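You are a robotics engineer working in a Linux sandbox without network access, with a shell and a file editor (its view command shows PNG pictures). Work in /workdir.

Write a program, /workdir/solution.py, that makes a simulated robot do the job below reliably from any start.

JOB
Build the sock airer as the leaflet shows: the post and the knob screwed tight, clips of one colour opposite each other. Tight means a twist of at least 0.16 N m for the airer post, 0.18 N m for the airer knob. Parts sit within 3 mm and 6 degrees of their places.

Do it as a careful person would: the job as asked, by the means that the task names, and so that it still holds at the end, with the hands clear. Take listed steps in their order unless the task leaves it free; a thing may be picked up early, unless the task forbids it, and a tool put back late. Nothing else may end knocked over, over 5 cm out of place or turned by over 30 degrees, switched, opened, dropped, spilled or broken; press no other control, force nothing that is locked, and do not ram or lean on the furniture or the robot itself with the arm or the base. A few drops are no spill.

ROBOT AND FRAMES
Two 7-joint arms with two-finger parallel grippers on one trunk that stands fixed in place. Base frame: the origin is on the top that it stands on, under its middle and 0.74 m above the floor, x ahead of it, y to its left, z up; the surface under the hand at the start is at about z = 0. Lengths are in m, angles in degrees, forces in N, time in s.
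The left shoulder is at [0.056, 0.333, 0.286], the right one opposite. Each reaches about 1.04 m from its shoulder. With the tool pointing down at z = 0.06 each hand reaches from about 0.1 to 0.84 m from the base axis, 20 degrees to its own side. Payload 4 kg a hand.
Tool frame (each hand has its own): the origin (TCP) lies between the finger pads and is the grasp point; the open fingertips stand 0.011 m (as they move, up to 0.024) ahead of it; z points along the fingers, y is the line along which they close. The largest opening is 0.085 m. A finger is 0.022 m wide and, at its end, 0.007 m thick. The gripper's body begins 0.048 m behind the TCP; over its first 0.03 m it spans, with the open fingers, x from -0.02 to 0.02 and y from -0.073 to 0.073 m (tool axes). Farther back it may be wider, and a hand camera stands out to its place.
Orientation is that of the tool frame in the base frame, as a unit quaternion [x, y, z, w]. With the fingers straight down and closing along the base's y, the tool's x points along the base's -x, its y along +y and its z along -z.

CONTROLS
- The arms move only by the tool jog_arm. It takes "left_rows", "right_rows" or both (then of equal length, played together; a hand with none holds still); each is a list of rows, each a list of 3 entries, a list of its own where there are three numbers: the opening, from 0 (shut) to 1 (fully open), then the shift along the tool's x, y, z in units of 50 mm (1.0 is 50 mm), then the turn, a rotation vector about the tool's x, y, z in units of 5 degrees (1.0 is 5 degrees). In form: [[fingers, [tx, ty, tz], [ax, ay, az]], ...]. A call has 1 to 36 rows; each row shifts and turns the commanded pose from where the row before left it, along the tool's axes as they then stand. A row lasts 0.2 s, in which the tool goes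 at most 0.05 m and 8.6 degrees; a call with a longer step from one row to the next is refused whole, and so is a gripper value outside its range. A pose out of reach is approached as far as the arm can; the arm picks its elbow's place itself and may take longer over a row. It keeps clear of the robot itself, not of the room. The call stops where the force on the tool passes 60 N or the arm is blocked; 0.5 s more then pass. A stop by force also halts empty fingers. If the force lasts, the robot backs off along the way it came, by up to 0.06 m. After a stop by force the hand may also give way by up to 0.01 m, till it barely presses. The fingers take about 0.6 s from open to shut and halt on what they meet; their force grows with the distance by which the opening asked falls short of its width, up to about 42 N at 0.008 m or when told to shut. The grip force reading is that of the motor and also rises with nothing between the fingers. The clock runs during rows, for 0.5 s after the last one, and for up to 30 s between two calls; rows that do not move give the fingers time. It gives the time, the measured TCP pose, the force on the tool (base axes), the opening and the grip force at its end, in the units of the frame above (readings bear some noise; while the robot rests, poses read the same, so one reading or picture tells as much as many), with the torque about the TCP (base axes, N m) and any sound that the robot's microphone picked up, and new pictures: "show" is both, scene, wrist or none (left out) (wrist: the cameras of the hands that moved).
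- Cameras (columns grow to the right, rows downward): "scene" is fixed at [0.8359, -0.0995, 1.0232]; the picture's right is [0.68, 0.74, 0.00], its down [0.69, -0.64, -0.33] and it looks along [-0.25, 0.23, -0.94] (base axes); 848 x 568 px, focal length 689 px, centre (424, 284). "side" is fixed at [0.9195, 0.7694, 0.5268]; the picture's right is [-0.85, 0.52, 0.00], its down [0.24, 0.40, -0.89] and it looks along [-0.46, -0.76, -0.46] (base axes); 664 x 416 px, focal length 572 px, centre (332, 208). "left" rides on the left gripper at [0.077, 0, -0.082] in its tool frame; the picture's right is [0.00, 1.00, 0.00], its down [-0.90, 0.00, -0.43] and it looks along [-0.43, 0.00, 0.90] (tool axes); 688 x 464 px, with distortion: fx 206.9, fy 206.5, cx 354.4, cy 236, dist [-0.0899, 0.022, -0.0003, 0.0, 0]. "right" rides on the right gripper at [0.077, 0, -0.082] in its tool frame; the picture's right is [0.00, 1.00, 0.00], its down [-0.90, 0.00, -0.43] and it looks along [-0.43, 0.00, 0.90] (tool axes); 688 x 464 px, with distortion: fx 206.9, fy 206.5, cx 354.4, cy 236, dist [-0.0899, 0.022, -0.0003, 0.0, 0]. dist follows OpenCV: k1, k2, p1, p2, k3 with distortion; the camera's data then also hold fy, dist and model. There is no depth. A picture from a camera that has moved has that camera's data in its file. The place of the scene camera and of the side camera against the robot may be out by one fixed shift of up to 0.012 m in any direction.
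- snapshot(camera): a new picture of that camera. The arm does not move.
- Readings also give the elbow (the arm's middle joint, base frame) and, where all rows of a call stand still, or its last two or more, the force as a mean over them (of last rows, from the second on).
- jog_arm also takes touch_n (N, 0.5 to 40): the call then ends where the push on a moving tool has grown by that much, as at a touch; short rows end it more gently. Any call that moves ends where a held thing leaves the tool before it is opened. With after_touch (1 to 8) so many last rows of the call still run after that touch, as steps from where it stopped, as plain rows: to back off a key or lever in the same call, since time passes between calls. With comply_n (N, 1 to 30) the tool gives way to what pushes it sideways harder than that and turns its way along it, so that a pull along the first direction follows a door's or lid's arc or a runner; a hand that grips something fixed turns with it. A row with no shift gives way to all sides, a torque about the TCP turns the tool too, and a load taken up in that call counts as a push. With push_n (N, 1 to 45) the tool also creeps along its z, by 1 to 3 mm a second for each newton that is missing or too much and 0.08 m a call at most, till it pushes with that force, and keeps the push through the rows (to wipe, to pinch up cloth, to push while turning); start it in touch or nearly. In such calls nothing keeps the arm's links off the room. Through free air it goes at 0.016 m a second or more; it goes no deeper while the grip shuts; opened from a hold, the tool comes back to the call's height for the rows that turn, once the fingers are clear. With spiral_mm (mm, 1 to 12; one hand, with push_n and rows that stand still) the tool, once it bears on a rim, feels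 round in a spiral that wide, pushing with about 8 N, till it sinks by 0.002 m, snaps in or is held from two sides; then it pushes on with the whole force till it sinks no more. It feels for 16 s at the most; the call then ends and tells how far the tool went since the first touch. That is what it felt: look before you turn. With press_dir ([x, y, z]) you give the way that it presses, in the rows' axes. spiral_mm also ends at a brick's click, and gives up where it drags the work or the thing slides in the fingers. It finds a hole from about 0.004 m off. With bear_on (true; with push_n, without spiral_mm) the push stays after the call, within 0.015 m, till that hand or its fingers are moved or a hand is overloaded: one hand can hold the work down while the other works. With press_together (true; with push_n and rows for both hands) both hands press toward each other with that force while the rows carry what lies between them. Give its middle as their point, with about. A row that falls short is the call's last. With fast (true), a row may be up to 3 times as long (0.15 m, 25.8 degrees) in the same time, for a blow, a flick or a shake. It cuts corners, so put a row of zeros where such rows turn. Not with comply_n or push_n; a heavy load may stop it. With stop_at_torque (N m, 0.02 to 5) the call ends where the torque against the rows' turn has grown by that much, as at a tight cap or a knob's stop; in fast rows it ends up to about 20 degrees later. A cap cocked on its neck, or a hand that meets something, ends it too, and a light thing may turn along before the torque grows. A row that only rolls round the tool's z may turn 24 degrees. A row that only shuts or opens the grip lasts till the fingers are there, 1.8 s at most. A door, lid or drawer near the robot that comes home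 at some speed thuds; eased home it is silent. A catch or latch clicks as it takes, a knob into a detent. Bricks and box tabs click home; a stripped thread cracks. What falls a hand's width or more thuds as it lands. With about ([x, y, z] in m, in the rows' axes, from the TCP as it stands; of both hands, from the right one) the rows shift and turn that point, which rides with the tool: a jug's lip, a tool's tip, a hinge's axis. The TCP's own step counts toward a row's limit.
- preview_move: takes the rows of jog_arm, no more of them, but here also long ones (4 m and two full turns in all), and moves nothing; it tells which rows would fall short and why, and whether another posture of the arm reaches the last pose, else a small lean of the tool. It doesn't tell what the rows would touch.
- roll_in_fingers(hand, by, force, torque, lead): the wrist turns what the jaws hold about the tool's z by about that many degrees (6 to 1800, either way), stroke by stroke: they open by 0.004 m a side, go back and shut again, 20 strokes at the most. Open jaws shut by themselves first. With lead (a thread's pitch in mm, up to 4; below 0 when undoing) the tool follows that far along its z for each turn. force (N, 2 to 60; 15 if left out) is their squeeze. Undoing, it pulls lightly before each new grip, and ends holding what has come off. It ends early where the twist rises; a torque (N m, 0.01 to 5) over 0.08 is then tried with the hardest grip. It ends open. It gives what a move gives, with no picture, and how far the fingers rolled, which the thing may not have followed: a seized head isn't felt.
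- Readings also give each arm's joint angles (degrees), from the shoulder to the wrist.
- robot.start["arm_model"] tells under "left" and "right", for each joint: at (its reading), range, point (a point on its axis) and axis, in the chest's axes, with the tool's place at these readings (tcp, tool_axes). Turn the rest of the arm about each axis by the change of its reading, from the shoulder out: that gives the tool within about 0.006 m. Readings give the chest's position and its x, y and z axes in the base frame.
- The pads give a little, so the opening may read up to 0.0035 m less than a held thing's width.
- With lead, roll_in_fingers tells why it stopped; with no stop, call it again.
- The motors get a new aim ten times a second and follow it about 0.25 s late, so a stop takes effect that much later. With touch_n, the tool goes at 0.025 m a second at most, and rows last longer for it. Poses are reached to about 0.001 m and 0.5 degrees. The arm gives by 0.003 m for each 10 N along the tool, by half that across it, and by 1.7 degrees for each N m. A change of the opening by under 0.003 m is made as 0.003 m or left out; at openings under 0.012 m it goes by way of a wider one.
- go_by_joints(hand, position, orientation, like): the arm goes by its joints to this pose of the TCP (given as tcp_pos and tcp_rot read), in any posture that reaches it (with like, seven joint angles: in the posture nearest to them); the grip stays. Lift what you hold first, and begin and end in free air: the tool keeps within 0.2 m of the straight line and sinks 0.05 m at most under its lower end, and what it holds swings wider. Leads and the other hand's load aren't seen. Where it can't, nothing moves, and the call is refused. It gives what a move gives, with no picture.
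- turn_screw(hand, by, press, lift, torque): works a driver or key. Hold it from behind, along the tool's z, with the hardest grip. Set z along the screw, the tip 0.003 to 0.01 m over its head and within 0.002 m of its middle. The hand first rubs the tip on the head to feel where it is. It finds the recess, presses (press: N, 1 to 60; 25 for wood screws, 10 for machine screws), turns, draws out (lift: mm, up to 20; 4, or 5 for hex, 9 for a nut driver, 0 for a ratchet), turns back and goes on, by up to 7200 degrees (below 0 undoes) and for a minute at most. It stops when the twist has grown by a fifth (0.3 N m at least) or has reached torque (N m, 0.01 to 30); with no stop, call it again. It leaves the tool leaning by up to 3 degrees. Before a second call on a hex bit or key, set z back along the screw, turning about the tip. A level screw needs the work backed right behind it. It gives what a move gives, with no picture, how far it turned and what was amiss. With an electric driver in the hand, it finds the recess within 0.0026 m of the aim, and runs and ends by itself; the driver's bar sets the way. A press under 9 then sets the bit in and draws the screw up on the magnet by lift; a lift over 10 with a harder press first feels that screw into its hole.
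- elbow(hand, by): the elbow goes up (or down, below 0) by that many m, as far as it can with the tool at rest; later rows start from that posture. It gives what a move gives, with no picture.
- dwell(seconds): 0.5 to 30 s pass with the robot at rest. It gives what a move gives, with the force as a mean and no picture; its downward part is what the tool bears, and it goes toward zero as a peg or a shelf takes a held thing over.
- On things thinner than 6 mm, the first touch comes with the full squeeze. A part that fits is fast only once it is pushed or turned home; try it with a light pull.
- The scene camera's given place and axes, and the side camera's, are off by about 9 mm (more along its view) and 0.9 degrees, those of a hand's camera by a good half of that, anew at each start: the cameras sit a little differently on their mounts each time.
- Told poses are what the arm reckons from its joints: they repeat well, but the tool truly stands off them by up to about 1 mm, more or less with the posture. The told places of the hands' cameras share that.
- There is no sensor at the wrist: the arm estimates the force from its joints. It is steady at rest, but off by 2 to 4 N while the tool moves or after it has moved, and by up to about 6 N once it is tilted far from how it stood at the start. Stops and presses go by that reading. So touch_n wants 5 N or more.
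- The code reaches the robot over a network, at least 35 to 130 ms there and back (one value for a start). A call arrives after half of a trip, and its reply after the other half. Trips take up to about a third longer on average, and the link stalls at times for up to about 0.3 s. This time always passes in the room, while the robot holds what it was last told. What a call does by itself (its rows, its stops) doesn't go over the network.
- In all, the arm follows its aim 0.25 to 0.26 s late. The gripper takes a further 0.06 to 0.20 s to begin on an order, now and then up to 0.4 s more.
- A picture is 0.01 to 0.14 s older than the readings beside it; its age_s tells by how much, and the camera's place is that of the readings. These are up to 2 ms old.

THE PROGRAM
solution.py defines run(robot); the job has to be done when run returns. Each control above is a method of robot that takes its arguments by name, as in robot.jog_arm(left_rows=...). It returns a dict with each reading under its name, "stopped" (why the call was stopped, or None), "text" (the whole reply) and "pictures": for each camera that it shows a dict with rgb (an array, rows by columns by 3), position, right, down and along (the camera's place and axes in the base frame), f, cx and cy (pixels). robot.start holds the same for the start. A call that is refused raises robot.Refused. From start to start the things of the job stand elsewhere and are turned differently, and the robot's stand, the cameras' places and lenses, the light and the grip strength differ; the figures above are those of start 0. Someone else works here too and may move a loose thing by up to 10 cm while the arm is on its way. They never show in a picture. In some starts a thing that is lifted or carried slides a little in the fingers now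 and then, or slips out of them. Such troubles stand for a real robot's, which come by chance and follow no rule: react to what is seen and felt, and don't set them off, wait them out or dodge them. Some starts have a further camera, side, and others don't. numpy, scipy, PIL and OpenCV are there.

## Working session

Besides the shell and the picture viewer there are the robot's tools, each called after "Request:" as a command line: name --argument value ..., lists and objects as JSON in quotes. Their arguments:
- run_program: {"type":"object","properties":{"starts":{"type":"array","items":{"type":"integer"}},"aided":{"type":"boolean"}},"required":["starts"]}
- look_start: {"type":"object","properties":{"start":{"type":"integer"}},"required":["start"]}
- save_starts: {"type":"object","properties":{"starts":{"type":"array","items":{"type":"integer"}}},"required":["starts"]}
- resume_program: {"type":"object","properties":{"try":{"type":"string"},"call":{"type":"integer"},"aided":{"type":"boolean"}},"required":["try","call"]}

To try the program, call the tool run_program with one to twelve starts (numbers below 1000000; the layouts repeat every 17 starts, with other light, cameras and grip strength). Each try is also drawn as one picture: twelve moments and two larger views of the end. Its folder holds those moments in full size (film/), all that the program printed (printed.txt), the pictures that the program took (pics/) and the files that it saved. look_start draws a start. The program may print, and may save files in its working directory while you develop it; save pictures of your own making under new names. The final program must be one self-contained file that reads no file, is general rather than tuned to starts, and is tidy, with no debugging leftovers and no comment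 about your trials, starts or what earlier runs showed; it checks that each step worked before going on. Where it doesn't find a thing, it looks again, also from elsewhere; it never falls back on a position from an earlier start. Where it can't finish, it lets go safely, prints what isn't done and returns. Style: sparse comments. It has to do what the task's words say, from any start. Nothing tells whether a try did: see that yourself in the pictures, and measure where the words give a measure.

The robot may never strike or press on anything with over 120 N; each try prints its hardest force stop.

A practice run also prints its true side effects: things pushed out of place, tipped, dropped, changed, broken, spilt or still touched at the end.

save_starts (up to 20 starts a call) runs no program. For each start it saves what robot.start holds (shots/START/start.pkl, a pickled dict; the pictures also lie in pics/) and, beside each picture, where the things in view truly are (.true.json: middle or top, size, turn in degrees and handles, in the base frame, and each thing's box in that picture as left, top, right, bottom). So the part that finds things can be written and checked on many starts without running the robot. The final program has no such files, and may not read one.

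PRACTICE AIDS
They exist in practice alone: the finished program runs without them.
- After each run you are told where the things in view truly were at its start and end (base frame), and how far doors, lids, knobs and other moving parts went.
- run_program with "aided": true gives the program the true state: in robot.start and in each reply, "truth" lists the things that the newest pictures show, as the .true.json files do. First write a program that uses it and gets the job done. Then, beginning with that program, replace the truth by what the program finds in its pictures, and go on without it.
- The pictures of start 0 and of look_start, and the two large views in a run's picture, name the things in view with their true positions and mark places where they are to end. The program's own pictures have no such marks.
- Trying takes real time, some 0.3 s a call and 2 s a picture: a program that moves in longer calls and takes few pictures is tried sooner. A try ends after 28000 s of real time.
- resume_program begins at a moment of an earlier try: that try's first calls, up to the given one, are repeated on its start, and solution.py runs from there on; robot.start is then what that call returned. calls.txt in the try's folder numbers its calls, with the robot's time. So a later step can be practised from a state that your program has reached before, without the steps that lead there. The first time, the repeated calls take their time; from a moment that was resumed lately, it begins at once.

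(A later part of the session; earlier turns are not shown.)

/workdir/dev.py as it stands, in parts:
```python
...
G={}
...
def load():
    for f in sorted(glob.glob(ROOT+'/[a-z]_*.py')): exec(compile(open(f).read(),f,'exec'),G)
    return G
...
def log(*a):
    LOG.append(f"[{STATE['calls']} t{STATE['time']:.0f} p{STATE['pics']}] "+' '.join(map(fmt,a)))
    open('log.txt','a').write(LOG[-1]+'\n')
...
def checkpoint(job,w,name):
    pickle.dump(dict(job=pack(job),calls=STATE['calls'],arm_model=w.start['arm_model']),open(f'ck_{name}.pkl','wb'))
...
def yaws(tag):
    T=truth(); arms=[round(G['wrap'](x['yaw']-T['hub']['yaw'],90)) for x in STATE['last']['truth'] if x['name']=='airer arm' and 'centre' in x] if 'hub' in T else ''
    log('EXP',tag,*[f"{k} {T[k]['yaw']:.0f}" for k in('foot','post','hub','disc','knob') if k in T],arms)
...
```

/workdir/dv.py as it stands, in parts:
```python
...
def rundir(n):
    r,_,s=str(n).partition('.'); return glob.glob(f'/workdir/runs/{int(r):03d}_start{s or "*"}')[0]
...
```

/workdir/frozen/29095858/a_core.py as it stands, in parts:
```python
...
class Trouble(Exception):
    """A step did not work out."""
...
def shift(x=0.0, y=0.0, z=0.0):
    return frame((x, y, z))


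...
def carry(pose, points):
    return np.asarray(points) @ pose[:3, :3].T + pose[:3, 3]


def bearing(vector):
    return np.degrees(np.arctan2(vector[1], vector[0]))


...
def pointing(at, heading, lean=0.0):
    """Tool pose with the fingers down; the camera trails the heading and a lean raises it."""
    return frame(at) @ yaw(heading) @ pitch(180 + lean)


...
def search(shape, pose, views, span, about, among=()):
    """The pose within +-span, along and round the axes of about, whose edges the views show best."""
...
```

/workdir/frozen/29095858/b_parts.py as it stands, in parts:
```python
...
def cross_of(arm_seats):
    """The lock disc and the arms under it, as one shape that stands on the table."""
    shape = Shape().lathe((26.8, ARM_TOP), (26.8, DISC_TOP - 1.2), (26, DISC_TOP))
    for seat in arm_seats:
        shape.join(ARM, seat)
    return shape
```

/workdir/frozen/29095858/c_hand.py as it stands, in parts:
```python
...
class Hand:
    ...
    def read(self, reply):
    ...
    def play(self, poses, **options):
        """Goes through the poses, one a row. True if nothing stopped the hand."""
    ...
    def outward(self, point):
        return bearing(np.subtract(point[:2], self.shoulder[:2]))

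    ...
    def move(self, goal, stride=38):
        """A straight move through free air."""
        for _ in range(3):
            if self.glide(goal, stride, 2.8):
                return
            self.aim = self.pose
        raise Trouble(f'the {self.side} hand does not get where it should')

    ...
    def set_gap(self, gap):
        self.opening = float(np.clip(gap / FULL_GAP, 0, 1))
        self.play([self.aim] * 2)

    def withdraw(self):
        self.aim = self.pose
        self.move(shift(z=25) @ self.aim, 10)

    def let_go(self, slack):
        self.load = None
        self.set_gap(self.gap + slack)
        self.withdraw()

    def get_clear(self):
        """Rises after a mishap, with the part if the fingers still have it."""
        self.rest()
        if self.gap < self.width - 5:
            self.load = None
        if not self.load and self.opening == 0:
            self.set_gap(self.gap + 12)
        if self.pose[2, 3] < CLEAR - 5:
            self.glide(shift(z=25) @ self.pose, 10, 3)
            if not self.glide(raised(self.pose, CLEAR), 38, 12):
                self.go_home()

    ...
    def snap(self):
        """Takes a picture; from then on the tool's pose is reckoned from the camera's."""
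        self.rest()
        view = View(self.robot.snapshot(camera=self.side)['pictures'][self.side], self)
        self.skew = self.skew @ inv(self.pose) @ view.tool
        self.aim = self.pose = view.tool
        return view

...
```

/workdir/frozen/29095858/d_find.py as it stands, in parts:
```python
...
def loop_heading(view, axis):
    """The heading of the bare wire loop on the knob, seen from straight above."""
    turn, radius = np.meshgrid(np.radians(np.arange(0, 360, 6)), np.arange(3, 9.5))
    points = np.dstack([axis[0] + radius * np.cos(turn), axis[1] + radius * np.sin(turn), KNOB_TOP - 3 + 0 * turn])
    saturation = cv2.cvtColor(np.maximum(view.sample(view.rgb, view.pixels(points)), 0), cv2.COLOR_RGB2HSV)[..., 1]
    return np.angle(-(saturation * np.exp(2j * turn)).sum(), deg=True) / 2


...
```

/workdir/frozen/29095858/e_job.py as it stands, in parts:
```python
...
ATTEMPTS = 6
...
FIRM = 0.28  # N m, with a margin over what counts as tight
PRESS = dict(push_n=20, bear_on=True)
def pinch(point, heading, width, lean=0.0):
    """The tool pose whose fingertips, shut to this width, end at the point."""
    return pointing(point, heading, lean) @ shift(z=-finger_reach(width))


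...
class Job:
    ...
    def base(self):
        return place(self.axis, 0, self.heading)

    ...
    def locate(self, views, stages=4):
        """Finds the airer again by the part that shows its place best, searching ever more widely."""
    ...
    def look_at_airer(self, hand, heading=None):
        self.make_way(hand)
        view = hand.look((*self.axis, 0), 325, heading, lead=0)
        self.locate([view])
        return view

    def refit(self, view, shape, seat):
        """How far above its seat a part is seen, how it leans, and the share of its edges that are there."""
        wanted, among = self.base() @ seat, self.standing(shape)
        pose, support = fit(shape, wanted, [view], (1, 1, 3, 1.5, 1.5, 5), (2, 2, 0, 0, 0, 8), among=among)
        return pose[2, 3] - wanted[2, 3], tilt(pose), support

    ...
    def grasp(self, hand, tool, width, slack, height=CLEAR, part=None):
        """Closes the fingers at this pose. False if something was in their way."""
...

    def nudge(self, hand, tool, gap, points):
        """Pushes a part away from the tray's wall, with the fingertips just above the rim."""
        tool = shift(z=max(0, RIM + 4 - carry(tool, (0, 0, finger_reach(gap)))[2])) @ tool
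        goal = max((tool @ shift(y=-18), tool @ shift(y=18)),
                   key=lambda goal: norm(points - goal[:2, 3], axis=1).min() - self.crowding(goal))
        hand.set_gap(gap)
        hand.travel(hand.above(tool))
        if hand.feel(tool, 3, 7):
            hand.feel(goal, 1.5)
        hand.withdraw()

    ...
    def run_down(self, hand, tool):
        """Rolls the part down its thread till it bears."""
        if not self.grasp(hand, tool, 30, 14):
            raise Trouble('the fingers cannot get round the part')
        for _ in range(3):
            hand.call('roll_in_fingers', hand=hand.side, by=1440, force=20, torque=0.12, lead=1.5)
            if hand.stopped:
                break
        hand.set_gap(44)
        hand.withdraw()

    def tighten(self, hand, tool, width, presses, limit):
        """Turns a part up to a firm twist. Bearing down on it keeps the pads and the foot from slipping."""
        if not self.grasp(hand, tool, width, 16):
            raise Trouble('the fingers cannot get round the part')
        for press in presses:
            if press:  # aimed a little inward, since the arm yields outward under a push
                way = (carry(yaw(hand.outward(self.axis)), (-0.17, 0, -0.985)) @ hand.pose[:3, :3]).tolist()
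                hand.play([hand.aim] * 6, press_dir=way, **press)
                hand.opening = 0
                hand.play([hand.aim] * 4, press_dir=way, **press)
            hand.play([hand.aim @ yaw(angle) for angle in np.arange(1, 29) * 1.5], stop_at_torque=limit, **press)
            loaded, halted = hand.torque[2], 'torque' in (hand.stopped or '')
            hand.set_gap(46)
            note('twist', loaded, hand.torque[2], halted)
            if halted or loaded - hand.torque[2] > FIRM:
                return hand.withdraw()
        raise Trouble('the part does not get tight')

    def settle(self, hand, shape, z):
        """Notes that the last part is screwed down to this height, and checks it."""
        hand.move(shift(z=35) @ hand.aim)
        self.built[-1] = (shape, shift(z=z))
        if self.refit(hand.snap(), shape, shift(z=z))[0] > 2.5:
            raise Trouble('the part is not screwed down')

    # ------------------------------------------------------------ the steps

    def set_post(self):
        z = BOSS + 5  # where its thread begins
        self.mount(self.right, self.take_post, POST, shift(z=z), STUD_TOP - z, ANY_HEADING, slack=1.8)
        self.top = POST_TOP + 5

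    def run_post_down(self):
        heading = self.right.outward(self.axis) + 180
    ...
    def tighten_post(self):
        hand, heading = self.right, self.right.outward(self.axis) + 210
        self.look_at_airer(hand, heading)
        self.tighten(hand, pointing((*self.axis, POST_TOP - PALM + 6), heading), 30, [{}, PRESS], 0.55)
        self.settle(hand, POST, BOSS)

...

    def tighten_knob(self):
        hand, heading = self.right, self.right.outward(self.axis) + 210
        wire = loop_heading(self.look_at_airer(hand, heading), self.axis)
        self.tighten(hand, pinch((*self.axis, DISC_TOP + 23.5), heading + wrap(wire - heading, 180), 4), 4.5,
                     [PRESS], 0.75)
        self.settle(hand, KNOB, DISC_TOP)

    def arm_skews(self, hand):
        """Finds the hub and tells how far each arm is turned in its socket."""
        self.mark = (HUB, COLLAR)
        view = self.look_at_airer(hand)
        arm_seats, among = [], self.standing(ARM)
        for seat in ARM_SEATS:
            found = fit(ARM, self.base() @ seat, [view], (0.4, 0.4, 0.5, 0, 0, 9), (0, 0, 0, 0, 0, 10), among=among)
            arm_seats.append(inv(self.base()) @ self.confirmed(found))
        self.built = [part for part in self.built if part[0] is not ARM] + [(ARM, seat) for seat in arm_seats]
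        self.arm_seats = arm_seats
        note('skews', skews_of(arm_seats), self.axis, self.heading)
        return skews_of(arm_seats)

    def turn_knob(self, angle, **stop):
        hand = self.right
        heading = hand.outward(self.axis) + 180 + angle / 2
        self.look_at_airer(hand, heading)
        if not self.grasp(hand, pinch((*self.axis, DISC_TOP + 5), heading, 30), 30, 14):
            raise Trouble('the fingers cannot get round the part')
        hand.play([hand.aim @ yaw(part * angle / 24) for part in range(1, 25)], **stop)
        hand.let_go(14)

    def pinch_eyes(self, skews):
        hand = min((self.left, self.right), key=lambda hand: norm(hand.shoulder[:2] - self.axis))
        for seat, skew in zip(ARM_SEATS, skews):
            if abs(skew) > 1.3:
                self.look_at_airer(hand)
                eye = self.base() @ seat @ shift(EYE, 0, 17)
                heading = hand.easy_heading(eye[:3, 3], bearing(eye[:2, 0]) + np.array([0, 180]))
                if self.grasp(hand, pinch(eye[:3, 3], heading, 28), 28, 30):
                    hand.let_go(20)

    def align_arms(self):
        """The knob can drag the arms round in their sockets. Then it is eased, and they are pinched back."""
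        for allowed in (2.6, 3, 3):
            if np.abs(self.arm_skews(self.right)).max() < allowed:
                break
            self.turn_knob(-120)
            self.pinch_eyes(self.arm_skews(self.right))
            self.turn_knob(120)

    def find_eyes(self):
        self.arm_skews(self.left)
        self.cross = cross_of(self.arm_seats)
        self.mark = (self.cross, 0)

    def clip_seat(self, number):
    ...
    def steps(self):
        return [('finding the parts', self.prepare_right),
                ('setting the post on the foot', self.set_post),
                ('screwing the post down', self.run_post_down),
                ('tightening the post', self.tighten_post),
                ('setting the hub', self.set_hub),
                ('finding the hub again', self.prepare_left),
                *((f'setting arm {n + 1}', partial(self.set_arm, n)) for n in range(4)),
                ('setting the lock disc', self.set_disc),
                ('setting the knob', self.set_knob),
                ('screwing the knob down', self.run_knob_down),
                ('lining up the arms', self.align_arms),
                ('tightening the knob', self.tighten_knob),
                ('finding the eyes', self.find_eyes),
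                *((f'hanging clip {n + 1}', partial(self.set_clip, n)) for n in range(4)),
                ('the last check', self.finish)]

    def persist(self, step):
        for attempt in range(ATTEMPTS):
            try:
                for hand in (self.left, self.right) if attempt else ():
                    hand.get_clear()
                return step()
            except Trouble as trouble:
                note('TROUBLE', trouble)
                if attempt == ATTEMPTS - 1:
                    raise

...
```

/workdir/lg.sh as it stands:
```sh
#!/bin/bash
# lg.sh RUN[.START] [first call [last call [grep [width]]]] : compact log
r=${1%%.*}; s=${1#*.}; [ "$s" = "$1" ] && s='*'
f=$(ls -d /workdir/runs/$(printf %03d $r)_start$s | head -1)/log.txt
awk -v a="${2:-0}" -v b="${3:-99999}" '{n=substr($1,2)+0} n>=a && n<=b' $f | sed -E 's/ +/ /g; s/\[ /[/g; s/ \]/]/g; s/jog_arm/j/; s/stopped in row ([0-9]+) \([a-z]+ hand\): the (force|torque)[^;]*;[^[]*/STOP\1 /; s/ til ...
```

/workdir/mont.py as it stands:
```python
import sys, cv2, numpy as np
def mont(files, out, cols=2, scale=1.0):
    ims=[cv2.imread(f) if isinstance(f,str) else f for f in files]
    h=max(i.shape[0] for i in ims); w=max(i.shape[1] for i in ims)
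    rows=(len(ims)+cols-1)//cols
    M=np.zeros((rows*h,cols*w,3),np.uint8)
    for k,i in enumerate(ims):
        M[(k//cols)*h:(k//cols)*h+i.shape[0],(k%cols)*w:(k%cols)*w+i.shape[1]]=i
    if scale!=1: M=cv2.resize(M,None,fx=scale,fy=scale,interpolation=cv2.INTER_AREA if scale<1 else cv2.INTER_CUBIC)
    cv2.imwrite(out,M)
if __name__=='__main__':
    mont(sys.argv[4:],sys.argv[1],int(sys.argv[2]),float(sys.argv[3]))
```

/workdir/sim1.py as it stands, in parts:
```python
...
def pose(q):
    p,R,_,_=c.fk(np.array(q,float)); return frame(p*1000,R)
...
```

```bash
cd /workdir && cat t_thread.py; python3 t_thread.py 048; python3 t_thread.py 037;  python3 t_thread.py 040; python3 t_thread.py 046
```

```text
import sys,pickle,glob,re,numpy as np
def wrap(a,p=360): return (a+p/2)%p-p/2
for d in sorted(sum([glob.glob(f'runs/{a}_start*') for a in sys.argv[1:]],[])):
    log=open(d+'/log.txt').read()
    st={m[2]:int(m[1]) for m in re.finditer(r' p(\d+)\] STEP \d+ (.*)',log)}
    def T(n):
        try: t=pickle.load(open(f'{d}/v{n:03d}.pkl','rb')).get('truth') or []
        except FileNotFoundError: return {}
        return {x['name'].split()[-1]:x['yaw'] for x in t if 'centre' in x and 'yaw' in x}
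    def rel(n,a,b):
        t=T(n); return t[a]-t[b] if a in t and b in t else np.nan
    out=d[5:]
    if 'setting the hub' in st:
        p0=rel(st['screwing the post down']+1,'post','foot')
        out+=' post past %4.0f %4.0f'%tuple(-wrap(rel(n,'post','foot')-p0,180) for n in(st['tightening the post']+1,st['setting the hub']))
    if 'hanging clip 1' in st:
        n0=st['screwing the knob down']+1; k0=rel(n0,'knob','post'); ns=range(n0+1,st['hanging clip 1']+1)
        out+=' | end post %4.0f knob past '%-wrap(rel(ns[-1],'post','foot')-p0,180)+' '.join('%.0f'%-wrap(rel(n,'knob','post')-k0,180) for n in ns)
    print(out,' | ',' ; '.join(re.findall(r'NOTE twist (.*)',log)))
048_start105 post past  -16   -1  |  0.24 -0.15 False ; 0.55 0.03 True
048_start117 post past  -15   -0  |  0.58 0.04 False ; 0.66 0.04 False
048_start120 post past  -12   -1  |  0.21 0.05 False ; -0.06 0.05 True ; 0.67 0.01 False
048_start166 post past  -17   -4  |  -0.12 0.05 True ; 0.52 -0.12 False
048_start302 post past  -14   -0  |  0.10 0.15 True ; 0.64 0.19 True
048_start35 post past  -15   -0  |  0.43 0.14 False ; 0.60 -0.01 False
037_start102 post past  -16   -0 | end post   -0 knob past 1 1 32 32  |  41.99 0.48 0.11 False ; 41.73 0.49 0.06 False
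037_start103 post past  -14   -3 | end post   -1 knob past -5 -5 31 31  |  12.39 0.01 0.17 True ; 41.67 0.81 0.18 False
037_start104 post past  -18    1 | end post   -0 knob past -7 -7 26 26  |  37.96 -0.02 0.07 True ; 42.06 0.34 -0.10 False
037_start105 post past  -16   -1 | end post   -0 knob past -5 -5 26 26  |  15.67 0.17 0.29 True ; 42.05 0.46 0.02 False
037_start106 post past  -18   -1 | end post   -0 knob past -24 -24 37 37 37 37 37 -22 -22 15 15  |  22.48 -0.14 -0.09 True ; 41.86 0.44 0.02 False
037_start107 post past  -17   -0 | end post   -0 knob past -1 -1 25 25  |  42.20 0.34 0.05 False ; 42.14 0.50 -0.02 False
037_start108 post past  -17   -1 | end post   -0 knob past -1 -1 33 33  |  42.01 0.28 0.04 False ; 0.36 -0.18 -0.05 True ; 41.70 0.53 0.08 False
037_start109 post past  -14   -1 | end post   -0 knob past -1 -1 31 31  |  41.93 0.30 -0.04 False ; 41.82 0.80 0.01 False
037_start110 post past  -14   -0 | end post   -0 knob past 4 4 36 36  |  42.10 0.43 0.07 False ; 41.67 0.76 0.18 False
037_start111 post past  -14   -0 | end post    1 knob past -6 -6 21 21  |  41.93 0.45 0.04 False ; 31.94 0.50 0.07 True
037_start112 post past  -15   -0 | end post    1 knob past -5 -5 26 26  |  31.82 -0.14 0.04 True ; 41.84 0.50 -0.05 False
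037_start113 post past  -15   -0 | end post   -0 knob past -5 -5 24 24  |  42.25 0.23 0.05 False ; 2.20 -0.09 -0.04 True ; 41.59 0.57 0.01 False
040_start115 post past  -15   -0 | end post   -0 knob past -5 -5 24 24  |  0.30 0.07 False ; 0.10 0.03 True ; 0.52 0.09 False
040_start116 post past  -13   -0 | end post    1 knob past -5 -5 11 11  |  0.36 0.13 False ; -0.03 0.06 True ; 0.48 0.14 True
040_start117 post past  -15   -0 | end post   -0 knob past -6 -6 22 22  |  0.31 -0.06 False ; 0.65 -0.06 False
040_start118 post past  -17   -1 | end post   -1 knob past -4 -4 30 30  |  0.35 -0.01 False ; 0.61 0.02 False
040_start119 post past  -17   -1 | end post   -1 knob past 2 2 28 28  |  -0.21 -0.05 True ; 0.57 0.01 False
040_start120 post past  -12   -0 | end post   -0 knob past -7 -7 28 28  |  0.23 0.07 False ; -0.07 0.00 True ; 0.40 0.19 True
040_start121 post past  -16   -0 | end post   -0 knob past -1 -1 31 31  |  0.34 0.11 False ; 0.03 0.08 True ; 0.71 0.16 True
040_start122 post past  -15   -0 | end post   -0 knob past 18 18 42 42  |  0.38 0.05 False ; 0.55 0.09 False
040_start123 post past  -16   -0 | end post    1 knob past -3 -3 13 13  |  0.22 0.07 False ; -0.07 0.09 True ; 0.43 0.11 True
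040_start126 post past  -16   -1 | end post   -0 knob past -3 -3 30 30  |  0.06 0.12 True ; 0.59 -0.08 False
040_start127 post past  -15   -0 | end post   -0 knob past 35 35 57 57  |  0.55 0.05 False ; 0.69 0.08 False
040_start128 post past  -16   -0 | end post   -0 knob past -5 -5 30 30  |  -0.16 0.07 True ; 0.49 0.00 False
046_start160 post past  -13   -0 | end post   -0 knob past -2 -2 59 59 59 -1 -1 29 29  |  0.05 0.05 True ; 0.60 -0.01 False
046_start161 post past  -17   -0 | end post   -0 knob past -5 -5 30 30  |  0.25 0.03 False ; 0.04 0.12 True ; 0.65 0.21 False
046_start162 post past  -16   -1 | end post   -1 knob past -1 -1 27 27  |  0.08 -0.01 True ; 0.46 0.14 True
046_start163 post past  -16   -1 | end post   -0 knob past -4 -4 30 30  |  0.37 0.17 False ; -0.15 0.03 True ; 0.61 -0.09 False
046_start164 post past   -6   -0 | end post   -0 knob past -4 -4 16 16  |  0.16 0.04 True ; 0.51 0.15 False
046_start165 post past  -14   -0 | end post   -0 knob past -3 -3 27 27  |  0.46 0.05 False ; 0.63 0.00 False
046_start166 post past  -16   -0 | end post   -0 knob past -4 -4 22 22  |  0.31 0.01 False ; 0.55 -0.11 False
046_start167 post past  -11   -0 | end post   -0 knob past -6 -6 31 31  |  0.13 0.02 False ; -0.08 -0.08 True ; 0.62 0.15 False
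046_start168 post past  -15   -1 | end post   -0 knob past -5 -5 26 26  |  0.06 -0.22 False ; -0.32 -0.12 True ; 0.51 -0.19 False
046_start169 post past  -15   -0 | end post   -0 knob past -3 -3 26 26  |  0.46 0.11 False ; 0.72 0.14 False
046_start170 post past  -10   -0 | end post    1 knob past -5 -5 29 29  |  0.05 0.15 True ; 0.55 0.22 False
046_start171 post past  -14   -0 | end post   -1 knob past -4 -4 32 32  |  0.03 0.01 True ; 0.52 0.00 False
```

```bash
cd /workdir && for r in 48.117 48.166 48.302 37.105; do echo == $r; ./lg.sh $r 0 9999 '' 250 | awk '/STEP [0-9]+ screwing the knob down/{p=1} /EXP start|finding the eyes/{p=0} p' | grep -v -E 'fit (ARM|HUB)' | grep -E 'roll|push|NOTE|fit KNOB' ; done
```

```text
== 48.117
[419 t765 p83] roll_in_fingers r 0 {'by': 1440, 'force': 20, 'torque': 0.12, 'lead': 1.5} [442.1 117.1 184.1] F [-0.5, -1.1, 1.9] Tz -0.02 w 44.40 q [64 46 31 65 -23 75 -165] 
[420 t791 p83] roll_in_fingers r 0 {'by': 1440, 'force': 20, 'torque': 0.12, 'lead': 1.5} [442.3 117. 183.6] F [0.2, -0.8, 0.7] Tz -0.02 w 44.40 q [57 43 16 66 -12 72 -110] the twist at the wrist rose to the torque asked for
[426 t797 p84] NOTE skews [-0.09 -0.18 -0.07 -0.11] [442.51 118.93] 13.27
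[435 t812 p85] j r 6 {'push_n': 20, 'bear_on': True} [442.4 117.1 205.5] F [-4.0, -3.7, 21.2] Tz 0.25 w 4.00 q [37 45 -27 63 19 76 65] 
[436 t814 p85] j r 4 {'push_n': 20, 'bear_on': True} [442.4 117.1 205.5] F [-4.1, -3.8, 21.1] Tz 0.27 w 4.00 q [37 45 -27 63 19 76 66] 
[437 t820 p85] j r 28 {'stop_at_torque': 0.75, 'push_n': 20, 'bear_on': True} [442.4 117.6 204.5] F [-2.8, -4.3, 19.5] Tz 0.66 w 7.20 q [41 44 -17 63 12 75 29] 
[438 t822 p85] NOTE twist 0.66 0.04 False
[442 t825 p86] fit KNOB [86] 0.74 [442.9 118.48 157.89] tilt 0.10 hd 13.36 d [0.15 -0.36 -0.11 -0.08 0.05 0.]
[448 t836 p87] NOTE skews [-5.81 -0.61 -0.87 -3.18] [442.47 117.35] 4.64
== 48.166
[457 t835 p92] roll_in_fingers r 0 {'by': 1440, 'force': 20, 'torque': 0.12, 'lead': 1.5} [531.3 -94.9 184.6] F [1.1, 1.9, -0.2] Tz -0.06 w 44.40 q [52 41 47 81 -31 71 -175] 
[458 t860 p92] roll_in_fingers r 0 {'by': 1440, 'force': 20, 'torque': 0.12, 'lead': 1.5} [531.6 -94.9 184.3] F [1.3, 2.6, -0.1] Tz -0.04 w 44.40 q [41 37 25 81 -16 66 -104] the twist at the wrist rose to the torque asked for
[464 t866 p93] NOTE skews [-0.1 -0.09 -0.03 -0.22] [531.46 -93.46] -0.07
[473 t883 p94] j r 6 {'push_n': 20, 'bear_on': True} [531.9 -95. 205.8] F [-5.0, -3.2, 22.0] Tz -0.18 w 4.10 q [12 37 -26 78 16 69 97] 
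[474 t884 p94] j r 4 {'push_n': 20, 'bear_on': True} [531.9 -94.9 205.8] F [-5.0, -3.1, 21.9] Tz -0.19 w 4.10 q [12 37 -26 78 17 69 97] 
[475 t893 p94] j r 28 {'stop_at_torque': 0.75, 'push_n': 20, 'bear_on': True} [532.2 -94.5 204.1] F [-3.2, -2.2, 18.8] Tz 0.52 w 7.70 q [17 35 -16 78 10 68 61] 
[476 t894 p94] NOTE twist 0.52 -0.12 False
[480 t898 p95] fit KNOB [95] 0.66 [531.58 -93.3 157.38] tilt 0.32 hd -0.11 d [0.32 0.1 -0.62 -0.3 0.09 -0.]
[484 t902 p96] NOTE skews [-3.12 -5.59 0.31 -1.98] [531.2 -93.07] -11.14
== 48.302
[441 t798 p90] roll_in_fingers r 0 {'by': 1440, 'force': 20, 'torque': 0.12, 'lead': 1.5} [527.6 -94.9 184.6] F [-0.6, 0.5, 0.2] Tz 0.00 w 44.40 q [53 40 46 83 -30 70 -175] 
[442 t824 p90] roll_in_fingers r 0 {'by': 1440, 'force': 20, 'torque': 0.12, 'lead': 1.5} [527.2 -95.4 184.5] F [-0.5, 0.0, 0.2] Tz 0.22 w 44.40 q [40 36 23 82 -15 65 -100] the twist at the wrist rose to the torque asked for
[448 t829 p91] NOTE skews [-0.04 -0.13 -0.11 -0.11] [526.28 -93.78] -0.72
[457 t846 p92] j r 6 {'push_n': 20, 'bear_on': True} [526.2 -94.2 205.7] F [-3.9, -3.1, 20.9] Tz -0.01 w 4.10 q [10 36 -28 79 18 68 102] 
[458 t847 p92] j r 4 {'push_n': 20, 'bear_on': True} [526.2 -94.1 205.7] F [-4.1, -3.0, 20.9] Tz 0.00 w 4.10 q [11 36 -28 79 18 68 102] 
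[459 t856 p92] j r 28 {'stop_at_torque': 0.75, 'push_n': 20, 'bear_on': True} [526.6 -93.8 205.4] F [-0.4, 0.5, 1.1] Tz 0.64 w 4.30 q [16 35 -20 79 12 68 72] STOP25 
[460 t857 p92] NOTE twist 0.64 0.19 True
[464 t860 p93] fit KNOB [93] 0.56 [526.23 -94.41 157.96] tilt 0.13 hd -0.70 d [0.09 -0.5 -0.04 0.1 0.08 0.]
[468 t864 p94] NOTE skews [-0.18 -0.26 -0.27 -0.18] [526.18 -94.05] -1.28
== 37.105
[450 t820 p90] roll_in_fingers r 0 {'by': 1440, 'force': 20, 'torque': 0.12, 'lead': 1.5} [470.1 -14.5 184.9] F [-1.4, -0.5, -0.4] Tz -0.03 w 44.90 q [64 39 47 84 -30 69 -175] 
[451 t845 p90] roll_in_fingers r 0 {'by': 1440, 'force': 20, 'torque': 0.12, 'lead': 1.5} [469.7 -15. 184.6] F [0.0, 0.0, -1.2] Tz -0.30 w 44.40 q [51 35 23 83 -14 65 -102] the twist at the wrist rose to the torque asked for
[457 t851 p91] NOTE skews [-0.04 -0.14 -0.04 -0.13] [470.58 -13.95] 9.93
[466 t869 p92] j r 6 {'push_n': 20, 'bear_on': True} [472.2 -15.3 204.9] F [-6.6, -6.7, 19.8] Tz -0.03 w 4.10 q [21 36 -28 80 17 68 105] 
[467 t870 p92] j r 4 {'push_n': 20, 'bear_on': True} [472.2 -15.3 204.9] F [-6.7, -6.8, 20.1] Tz -0.02 w 4.10 q [21 36 -28 80 17 68 105] 
[468 t879 p92] j r 28 {'stop_at_torque': 0.75, 'push_n': 20, 'bear_on': True} [469.4 -12.3 204.6] F [-8.9, -4.6, 19.4] Tz 0.46 w 4.80 q [27 34 -18 80 11 67 69] 
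[469 t880 p92] NOTE twist 42.05 0.46 0.02 False
[473 t884 p93] fit KNOB [93] 0.41 [470.07 -13. 155.12] tilt 0.43 hd 9.93 d [-0.45 1.22 -2.88 -0.42 -0.11 0.]
```

```bash
cd /workdir && cat > t_slide2.py <<'E'
import glob,re,sys,pickle,numpy as np
wrap=lambda a,p=360:(a+p/2)%p-p/2
def tr(d,n):
    t=pickle.load(open(f'{d}/v{n:03d}.pkl','rb')).get('truth') or []
    return {x['name'].split()[-1]:x for x in t if 'centre' in x}
rows=[]
for d in sorted(glob.glob('runs/03[4-9]_start*')+glob.glob('runs/0[4-9]*_start*')):
    try: log=open(d+'/log.txt').read()
    except: continue
    m=re.search(r'p(\d+)\] STEP \d+ tightening the knob',log); m0=re.search(r'p(\d+)\] STEP \d+ screwing the knob down',log)
    if not m: continue
    P=r'p(\d+)\] NOTE skews \[(.*?)\] \[(.*?)\] (\S+)'
    a=re.findall(P,log[:m.start()]); b=re.findall(P,log[m.start():])
    if not a or not b: continue
    f=lambda s:np.array(s.split(),float)
    Z,Z1,A,B=tr(d,int(m0[1])+1),tr(d,int(a[0][0])),tr(d,int(a[-1][0])),tr(d,int(b[0][0]))
    if not all(k in A and k in B and k in Z and k in Z1 for k in('foot','post','hub','disc','knob')): continue
    ch=f(b[0][1])-f(a[-1][1]); seg=log[m.start():]
    l=re.search(r"jog_arm r 28 .*? w (\S+)",seg)
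    r=lambda T,a,b:round(wrap(T[a]['yaw']-T[b]['yaw']))
    rows.append((ch.min(),f"{d[5:8]}.{d[14:]:4} {ch.min():.1f} rundown: hub {r(Z1,'hub','post')-r(Z,'hub','post')} disc {wrap(r(Z1,'disc','hub')-r(Z,'disc','hub')):.0f} sk {np.abs(f(a[0][1])).max():.1f} | k-d {r(A,'knob','disc')} {r(B,'knob','disc')} d-h {r(A,'disc','hub')} h-p {r(A,'hub','post')} {r(B,'hub','post')} w {l[1] if l else ''}"))
for _,r in sorted(rows): print(re.sub(r'\[ ','[',re.sub(' +',' ',r)))
E
python3 t_slide2.py; python3 - <<'E'
import pickle
t=pickle.load(open('/workdir/runs/048_start117/v087.pkl','rb'))['truth']
for x in t:
    if 'airer' in x['name'] or 'disc' in x['name']: print({k:v for k,v in x.items() if k!='box'})
E
```

```text
048.117 -5.7 rundown: hub 0 disc -9 sk 0.2 | k-d -152 -170 d-h -95 h-p -42 -50 w 7.20
037.105 -5.6 rundown: hub 0 disc -10 sk 0.1 | k-d -179 164 d-h -36 h-p 137 124 w 4.80
048.166 -5.5 rundown: hub 1 disc -10 sk 0.2 | k-d 2 -14 d-h -137 h-p -20 -31 w 7.70
034.35 -3.9 rundown: hub 356 disc -3 sk 5.8 | k-d -109 -162 d-h -46 h-p 178 170 w 
034.24 -2.8 rundown: hub 0 disc -3 sk 0.4 | k-d -156 175 d-h -22 h-p -29 -29 w 
046.166 -2.3 rundown: hub 0 disc 1 sk 0.7 | k-d -4 -27 d-h -127 h-p -17 -15 w 7.10
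040.120 -2.0 rundown: hub 0 disc -3 sk 0.4 | k-d 147 112 d-h 44 h-p 176 177 w 4.40
040.117 -1.4 rundown: hub 0 disc -9 sk 0.3 | k-d 177 148 d-h -67 h-p 154 157 w 7.20
037.106 -0.7 rundown: hub 0 disc -1 sk 4.5 | k-d 63 27 d-h 66 h-p 86 89 w 4.40
036.26 -0.5 rundown: hub 0 disc -4 sk 0.2 | k-d -119 -176 d-h 60 h-p -99 -99 w 6.00
037.107 -0.5 rundown: hub -1 disc -10 sk 2.1 | k-d -16 -41 d-h -56 h-p -94 -93 w 7.60
036.35 -0.4 rundown: hub 0 disc -9 sk 0.3 | k-d 148 131 d-h 36 h-p 173 174 w 5.30
048.105 -0.4 rundown: hub 0 disc -9 sk 0.2 | k-d 73 41 d-h 21 h-p -93 -94 w 5.30
037.108 -0.3 rundown: hub 0 disc -9 sk 0.1 | k-d 102 69 d-h 20 h-p 77 77 w 5.50
046.167 -0.3 rundown: hub 0 disc -10 sk 0.2 | k-d -73 -109 d-h -85 h-p 153 153 w 5.30
036.28 -0.3 rundown: hub 0 disc -9 sk 0.2 | k-d 77 40 d-h 62 h-p 68 67 w 4.40
046.162 -0.3 rundown: hub -1 disc -3 sk 0.5 | k-d -168 164 d-h 113 h-p -106 -106 w 4.50
036.29 -0.3 rundown: hub 0 disc -9 sk 0.2 | k-d -130 -163 d-h -18 h-p 177 178 w 6.00
034.22 -0.3 rundown: hub 0 disc -4 sk 0.5 | k-d -30 -53 d-h -50 h-p -114 -114 w 
034.41 -0.3 rundown: hub -1 disc -6 sk 0.3 | k-d -152 -170 d-h -28 h-p -27 -27 w 
040.122 -0.3 rundown: hub 0 disc -10 sk 0.6 | k-d 34 10 d-h 52 h-p -90 -91 w 8.70
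040.127 -0.3 rundown: hub 0 disc -8 sk 0.1 | k-d 93 72 d-h 81 h-p 165 164 w 9.20
040.121 -0.3 rundown: hub 0 disc -9 sk 0.4 | k-d 16 -16 d-h 23 h-p 173 173 w 4.80
046.160 -0.3 rundown: hub 0 disc -15 sk 3.3 | k-d 153 124 d-h 30 h-p -35 -35 w 6.80
046.165 -0.3 rundown: hub -1 disc -8 sk 0.3 | k-d 83 54 d-h -19 h-p 161 161 w 7.20
036.24 -0.3 rundown: hub 0 disc -3 sk 0.1 | k-d -163 176 d-h -22 h-p -34 -34 w 9.10
040.116 -0.2 rundown: hub 0 disc -13 sk 1.0 | k-d -23 -38 d-h -118 h-p 158 157 w 8.00
046.171 -0.2 rundown: hub 0 disc -10 sk 0.2 | k-d -171 154 d-h 7 h-p 168 168 w 4.80
040.128 -0.2 rundown: hub -1 disc -8 sk 0.1 | k-d -108 -143 d-h 49 h-p -100 -100 w 5.30
037.110 -0.2 rundown: hub 0 disc -2 sk 0.7 | k-d -161 167 d-h -2 h-p 171 171 w 6.00
048.120 -0.2 rundown: hub 0 disc -10 sk 0.4 | k-d 151 120 d-h 41 h-p 169 169 w 6.40
048.35 -0.2 rundown: hub 0 disc -9 sk 0.1 | k-d -142 -170 d-h -21 h-p 170 170 w 6.70
046.161 -0.2 rundown: hub 0 disc -9 sk 0.3 | k-d 162 126 d-h 51 h-p 169 170 w 5.30
034.34 -0.2 rundown: hub 0 disc -6 sk 1.8 | k-d 32 30 d-h 173 h-p -18 -19 w 
046.163 -0.2 rundown: hub 0 disc -9 sk 2.3 | k-d 11 -23 d-h -67 h-p -132 -132 w 5.20
046.169 -0.2 rundown: hub 0 disc -8 sk 0.2 | k-d 160 132 d-h 16 h-p -175 -175 w 7.60
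037.104 -0.2 rundown: hub -1 disc -12 sk 1.0 | k-d 28 -4 d-h 19 h-p 162 162 w 5.50
036.22 -0.2 rundown: hub 0 disc -5 sk 0.2 | k-d -18 -53 d-h -51 h-p -109 -108 w 4.40
036.23 -0.2 rundown: hub 0 disc -5 sk 0.2 | k-d 150 118 d-h -41 h-p 90 90 w 4.30
034.26 -0.2 rundown: hub -1 disc -10 sk 2.8 | k-d -108 -135 d-h 46 h-p -100 -101 w 
037.103 -0.2 rundown: hub 0 disc -10 sk 0.1 | k-d -119 -154 d-h -55 h-p 179 179 w 4.90
046.164 -0.2 rundown: hub 0 disc -9 sk 0.2 | k-d -5 -24 d-h 123 h-p 41 41 w 9.60
046.168 -0.2 rundown: hub -1 disc -12 sk 1.5 | k-d -147 -177 d-h -98 h-p 83 82 w 6.40
040.126 -0.2 rundown: hub 0 disc -9 sk 0.2 | k-d 158 126 d-h 26 h-p -36 -36 w 6.30
048.302 -0.2 rundown: hub 0 disc -9 sk 0.1 | k-d 8 -22 d-h -136 h-p -18 -17 w 4.30
034.38 -0.2 rundown: hub 0 disc -7 sk 0.3 | k-d -8 -31 d-h 116 h-p 71 71 w 
037.112 -0.2 rundown: hub -1 disc -8 sk 1.8 | k-d 67 35 d-h -128 h-p -130 -129 w 6.00
046.170 -0.1 rundown: hub 0 disc -14 sk 0.4 | k-d 14 -20 d-h -165 h-p -2 -2 w 6.00
036.33 -0.1 rundown: hub 0 disc -9 sk 0.6 | k-d 149 119 d-h 118 h-p 105 106 w 4.40
040.115 -0.1 rundown: hub 1 disc -7 sk 0.2 | k-d 30 2 d-h -164 h-p -15 -16 w 6.80
034.37 -0.1 rundown: hub 0 disc -9 sk 0.2 | k-d 47 19 d-h 53 h-p -104 -104 w 
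040.119 -0.1 rundown: hub 0 disc -8 sk 0.2 | k-d 26 0 d-h 170 h-p 1 1 w 7.90
034.31 -0.1 rundown: hub 0 disc -7 sk 0.3 | k-d -64 -76 d-h -89 h-p 154 154 w 
037.109 -0.1 rundown: hub 1 disc -15 sk 2.0 | k-d -147 -179 d-h -34 h-p -24 -24 w 5.90
040.118 -0.1 rundown: hub 0 disc -10 sk 0.4 | k-d -165 161 d-h -16 h-p -177 -177 w 6.00
040.123 -0.1 rundown: hub 0 disc -4 sk 0.1 | k-d 45 28 d-h 59 h-p 73 74 w 4.70
036.34 -0.1 rundown: hub -1 disc -10 sk 0.7 | k-d 25 -5 d-h 170 h-p -2 -3 w 6.30
037.102 -0.1 rundown: hub 0 disc -9 sk 0.2 | k-d 28 -3 d-h 170 h-p -10 -10 w 6.40
034.45 -0.0 rundown: hub -1 disc -10 sk 1.8 | k-d 60 43 d-h 62 h-p 72 72 w 
037.111 0.0 rundown: hub -1 disc -13 sk 0.4 | k-d -100 -127 d-h 44 h-p -100 -99 w 4.30
037.113 0.2 rundown: hub 1 disc -7 sk 0.3 | k-d 61 33 d-h 65 h-p 67 66 w 7.30
{'name': 'airer foot', 'centre': [0.442, 0.117, 0.021], 'size': [0.128, 0.128, 0.042], 'yaw': 52.0, 'tilt': 0, 'foot_top_z': [0.0, 0.042]}
{'name': 'airer hub', 'centre': [0.443, 0.117, 0.128], 'size': [0.056, 0.056, 0.02], 'yaw': 5.0, 'tilt': 0, 'foot_top_z': [0.118, 0.138]}
{'name': 'airer arm', 'centre': [0.44, 0.181, 0.134], 'size': [0.105, 0.028, 0.028], 'yaw': 92.0, 'tilt': 0, 'foot_top_z': [0.12, 0.148]}
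{'name': 'airer arm', 'centre': [0.378, 0.113, 0.134], 'size': [0.105, 0.028, 0.028], 'yaw': -176.0, 'tilt': 0, 'foot_top_z': [0.12, 0.148]}
{'name': 'airer arm', 'centre': [0.448, 0.053, 0.134], 'size': [0.105, 0.028, 0.028], 'yaw': -86.0, 'tilt': 0, 'foot_top_z': [0.12, 0.148]}
{'name': 'airer arm', 'centre': [0.507, 0.118, 0.134], 'size': [0.105, 0.028, 0.028], 'yaw': -1.0, 'tilt': 0, 'foot_top_z': [0.12, 0.148]}
{'name': 'lock disc', 'centre': [0.443, 0.116, 0.153], 'size': [0.054, 0.054, 0.01], 'yaw': -92.0, 'tilt': 0, 'foot_top_z': [0.148, 0.158]}
{'name': 'airer post', 'centre': [0.442, 0.117, 0.1], 'size': [0.03, 0.03, 0.144], 'yaw': 55.0, 'tilt': 0, 'foot_top_z': [0.028, 0.172]}
{'name': 'airer knob', 'centre': [0.442, 0.117, 0.177], 'size': [0.03, 0.03, 0.039], 'yaw': 98.0, 'tilt': 0, 'foot_top_z': [0.158, 0.197]}
{'name': 'sock airer leaflet', 'centre': [0.175, 0.02, 0.133], 'size': [0.42, 0.193, 0.265], 'yaw': 95.0, 'tilt': 0, 'foot_top_z': [0.0, 0.265]}
{'name': 'airer post tray', 'centre': [0.474, -0.175, 0.009], 'size': [0.228, 0.268, 0.017], 'yaw': 90.0, 'tilt': 0, 'foot_top_z': [0.0, 0.017]}
{'name': 'airer arm tray', 'centre': [0.487, 0.38, 0.037], 'size': [0.228, 0.268, 0.074], 'yaw': 84.0, 'tilt': 0, 'foot_top_z': [0.0, 0.074]}
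```

```bash
cd /workdir && cat ed.py
python3 - <<'E'
f='/workdir/src/e_job.py'; s=open(f).read()
def sub(a,b):
    global s
    assert s.count(a)==1,(s.count(a),a); s=s.replace(a,b)
a=s.index("    def tighten(self, hand, tool"); b=s.index("    # ------------------------------------------------------------ the steps")
s=s[:a]+'''    def wrench(self, hand, angle, press, **stop):
        """Turns the gripped part and lets go. True if it ends firm. A press keeps pads and foot from slipping."""
        if press:  # aimed a little inward, since the arm yields outward under a push
            way = (carry(yaw(hand.outward(self.axis)), (-0.17, 0, -0.985)) @ hand.pose[:3, :3]).tolist()
            hand.play([hand.aim] * 6, press_dir=way, **press)
            hand.opening = 0
            hand.play([hand.aim] * 4, press_dir=way, **press)
        hand.play([hand.aim @ yaw(part * angle / 28) for part in range(1, 29)], **stop, **press)
        loaded, halted = hand.torque[2], 'torque' in (hand.stopped or '')
        hand.set_gap(46)
        note('twist', loaded, hand.torque[2], halted)
        return halted or loaded - hand.torque[2] > FIRM

    def tighten(self, hand, presses, limit):
        if not any(self.wrench(hand, 42, press, stop_at_torque=limit) for press in presses):
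            raise Trouble('the part does not get tight')
        hand.withdraw()

    def settle(self, hand, shape, z):
        """Notes that a part is screwed down to this height, and checks it."""
        hand.move(shift(z=35) @ hand.aim)
        self.built = [part for part in self.built if part[0] is not shape] + [(shape, shift(z=z))]
        if self.refit(hand.snap(), shape, shift(z=z))[0] > 2.5:
            raise Trouble('the part is not screwed down')

'''+s[b:]
sub('''        if not self.grasp(hand, tool, 30, 14):
            raise Trouble('the fingers cannot get round the part')
        for _ in range(3):''','''        self.hold(hand, tool, 30, 14)
        for _ in range(3):''')
sub('''    def nudge(self''','''    def hold(self, hand, tool, width, slack):
        if not self.grasp(hand, tool, width, slack):
            raise Trouble('the fingers cannot get round the part')

    def nudge(self''')
sub('''        self.tighten(hand, pointing((*self.axis, POST_TOP - PALM + 6), heading), 30, [{}, PRESS], 0.55)
''','''        self.hold(hand, pointing((*self.axis, POST_TOP - PALM + 6), heading), 30, 16)
        self.tighten(hand, [{}, PRESS], 0.55)
''')
a=s.index("    def tighten_knob(self)"); b=s.index("    def arm_skews(self")
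s=s[:a]+'''    def loop_grip(self, turn):
        """The right hand's pose on the knob's loop that leaves the wrist room for this turn."""
        heading = self.right.outward(self.axis) + 180 + 0.7 * turn
        wire = loop_heading(self.look_at_airer(self.right, heading), self.axis)
        return pinch((*self.axis, DISC_TOP + 23.5), heading + wrap(wire - heading, 180), 4)

    def tighten_knob(self):
        self.hold(self.right, self.loop_grip(42), 4.5, 16)
        self.tighten(self.right, [PRESS], 0.75)
        self.settle(self.right, KNOB, DISC_TOP)

    def loosen_knob(self):
        """The left hand holds an arm meanwhile, or the post would come loose instead."""
        tool = self.loop_grip(-90)
        eye = max((self.base() @ seat @ shift(EYE - 5, 0, 15) for seat in self.arm_seats), key=lambda eye: eye[1, 3])
        self.hold(self.left, pinch(eye[:3, 3], bearing(-eye[:2, 0]), 28, -40), 28, 30)
        self.hold(self.right, tool, 4.5, 16)
        self.wrench(self.right, -90, PRESS)
        self.right.withdraw()
        self.left.let_go(20)

'''+s[b:]
sub('''        if not self.grasp(hand, pinch((*self.axis, DISC_TOP + 5), heading, 30), 30, 14):
            raise Trouble('the fingers cannot get round the part')
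        hand.play([hand.aim @ yaw(part * angle / 24) for part in range(1, 25)], **stop)
''','''        self.hold(hand, pinch((*self.axis, DISC_TOP + 5), heading, 30), 30, 14)
        hand.play([hand.aim @ yaw(part * angle / 24) for part in range(1, 25)])
''')
sub("def turn_knob(self, angle, **stop):","def turn_knob(self, angle):")
sub('''    def pinch_eyes(self, skews):
        hand = min((self.left, self.right), key=lambda hand: norm(hand.shoulder[:2] - self.axis))
        for seat, skew in zip(ARM_SEATS, skews):''','''    def pinch_eyes(self):
        hand = min((self.left, self.right), key=lambda hand: norm(hand.shoulder[:2] - self.axis))
        for seat, skew in zip(ARM_SEATS, self.arm_skews(self.right)):''')
sub("self.pinch_eyes(self.arm_skews(self.right))","self.pinch_eyes()")
sub('''    def find_eyes(self):''','''    def clamp_anew(self):
        for step in (self.loosen_knob, self.pinch_eyes):
            with suppress(Trouble):
                step()
            self.get_clear()
        for step in (self.run_knob_down, self.align_arms, self.tighten_knob):
            self.persist(step)

    def check_arms(self):
        """The last turn of the knob can drag the arms as well."""
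        for _ in range(3):
            if np.abs(self.arm_skews(self.right)).max() < 3.3:
                break
            self.clamp_anew()

    def find_eyes(self):''')
sub('''                ('finding the eyes', self.find_eyes),''','''                ('checking the arms', self.check_arms),
                ('finding the eyes', self.find_eyes),''')
sub('''    def persist(self, step):
        for attempt in range(ATTEMPTS):
            try:
                for hand in (self.left, self.right) if attempt else ():
                    hand.get_clear()
''','''    def get_clear(self):
        for hand in (self.left, self.right):
            hand.get_clear()

    def persist(self, step):
        for attempt in range(ATTEMPTS):
            try:
                if attempt:
                    self.get_clear()
''')
open(f,'w').write(s)
E
cat >> dev.py <<'E'
def anew_experiment(job,w,times=3):
    g=type('g',(),G)
    def look(tag):
        sk=job.arm_skews(job.right); yaws(f'{tag} {sk.round(1)} {job.axis.round(1)}'); return sk
    look('start')
    for k in range(times):
        checkpoint(job,w,f'x{k}')
        try: job.loosen_knob()
        except G['Trouble'] as e: log('NOTE TROUBLE',e)
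        job.get_clear(); look('loosened'); job.pinch_eyes(); job.get_clear()
        job.persist(job.run_knob_down); look('rundown'); job.persist(job.align_arms); job.persist(job.tighten_knob); look('tight')
E
sed -i 's/job.pinch_eyes(skews)/job.pinch_eyes()/' dev.py; ./stub.sh "0, 14, after=dev.anew_experiment"; python3 -c "import dev; dev.load()"; diff src_v9/e_job.py src/e_job.py | head -5; cat kin.py | head -40
```

```text
def sub(f,old,new,count=1):
    s=open(f).read(); assert s.count(old)>=1,(f,old); open(f,'w').write(s.replace(old,new,count))
def between(f,a,b,new):
    s=open(f).read(); i=s.index(a); j=s.index(b,i); open(f,'w').write(s[:i]+new+s[j:])
A,B,C,D,E=['src/'+n+'.py' for n in('a_core','b_parts','c_hand','d_find','e_job')]
175a176,179
>     def hold(self, hand, tool, width, slack):
>         if not self.grasp(hand, tool, width, slack):
>             raise Trouble('the fingers cannot get round the part')
> 
import numpy as np
from scipy.spatial.transform import Rotation as Rot
A=np.array
class Chain:
    def __init__(s,m,chest):
        s.at=A(m['at']); s.pt=A(m['point'])+chest; s.ax=A(m['axis']); s.ax/=np.linalg.norm(s.ax,axis=1)[:,None]
        s.lim=A(m['range']); s.tcp=A(m['tcp'])+chest; s.R=A(m['tool_axes']).T
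    def fk(s,q):
        R=np.eye(3); t=np.zeros(3); P=[];X=[]
        Rs=Rot.from_rotvec(s.ax*np.radians(q-s.at)[:,None]).as_matrix()
        for i in range(7):
            P.append(R@s.pt[i]+t); X.append(R@s.ax[i])
            t=t+R@(s.pt[i]-Rs[i]@s.pt[i]); R=R@Rs[i]
        return R@s.tcp+t,R@s.R,A(P),A(X)
    def ik(s,p,R,q0,margin=6,it=60):
        q=A(q0,float); lo=s.lim[:,0]+margin; hi=s.lim[:,1]-margin
        for _ in range(it):
            c,C,P,X=s.fk(q)
            e=np.r_[p-c,0.3*Rot.from_matrix(R@C.T).as_rotvec()]
            if np.linalg.norm(e)<3e-4: return q
            J=np.r_[np.cross(X,c-P).T,0.3*X.T]
            dq=J.T@np.linalg.solve(J@J.T+1e-4*np.eye(6),e)
            free=~(((q<=lo)&(dq<0))|((q>=hi)&(dq>0)))
            J=J*free; dq=J.T@np.linalg.solve(J@J.T+1e-4*np.eye(6),e)
            q=np.clip(q+np.degrees(dq)*min(1,0.4/max(1e-9,np.abs(dq).max())),lo,hi)
        return None
```

```bash
cd /workdir && python3 - <<'E'
from ed import *
sub(E,'''        self.mark = (HUB, COLLAR)
        view = self.look_at_airer(hand)
        arm_seats''','''        self.mark_cross()
        view = self.look_at_airer(hand)
        self.mark = (HUB, COLLAR)
        self.locate([view], 2)
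        arm_seats''')
sub(E,'''        self.arm_skews(self.left)
        self.cross = cross_of(self.arm_seats)
        self.mark = (self.cross, 0)
''','''        self.arm_skews(self.left)
        self.mark_cross()
''')
sub(E,'''    def arm_skews(self, hand):''','''    def mark_cross(self):
        self.cross = cross_of(self.arm_seats)
        self.mark = (self.cross, 0)

    def arm_skews(self, hand):''')
E
cat > t_cross.py <<'E'
# replays arm_skews' locate on saved views
import re
from dv import *
note=lambda *a:None
for run in sys.argv[1:]:
    d=rundir(run); log=open(d+'/log.txt').read()
    L=re.findall(r'p(\d+)\] NOTE skews \[(.*?)\] \[(.*?)\] (\S+)',log); n=int(re.findall(r' p(\d+)\]',log)[-1])
    job=Job.__new__(Job); job.axis=np.array(L[0][2].split(),float); job.heading=float(L[0][3]); job.arm_seats=ARM_SEATS; job.cross=None
    job.built=[(FOOT,np.eye(4)),(POST,shift(z=BOSS)),(HUB,shift(z=COLLAR)),*[(ARM,s) for s in ARM_SEATS],(DISC,shift(z=ARM_TOP+.7)),(KNOB,shift(z=DISC_TOP))]
    for k,ref in [(int(l[0]),l[1:]) for l in L[:3]+L[-1:]]+[(n,'')]:
        v=view(run,k); job.look_at_airer=lambda h:(job.locate([v]),v)[1]; t=time.time()
        try: print(run,k,job.arm_skews(None).round(1),job.axis.round(1),round(job.heading,1),'|',ref,round(time.time()-t,1))
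        except Trouble as e: print(run,k,e)
E
python3 t_cross.py 48.117 48.166 48.35
```

```text
Traceback (most recent call last):
  File "/workdir/t_cross.py", line 12, in <module>
    try: print(run,k,job.arm_skews(None).round(1),job.axis.round(1),round(job.heading,1),'|',ref,round(time.time()-t,1))
                     ~~~~~~~~~~~~~^^^^^^
  File "/workdir/src/e_job.py", line 496, in arm_skews
    note('skews', skews_of(arm_seats), self.axis, self.heading)
    ^^^^
NameError: name 'note' is not defined. Did you mean: 'None'?
```

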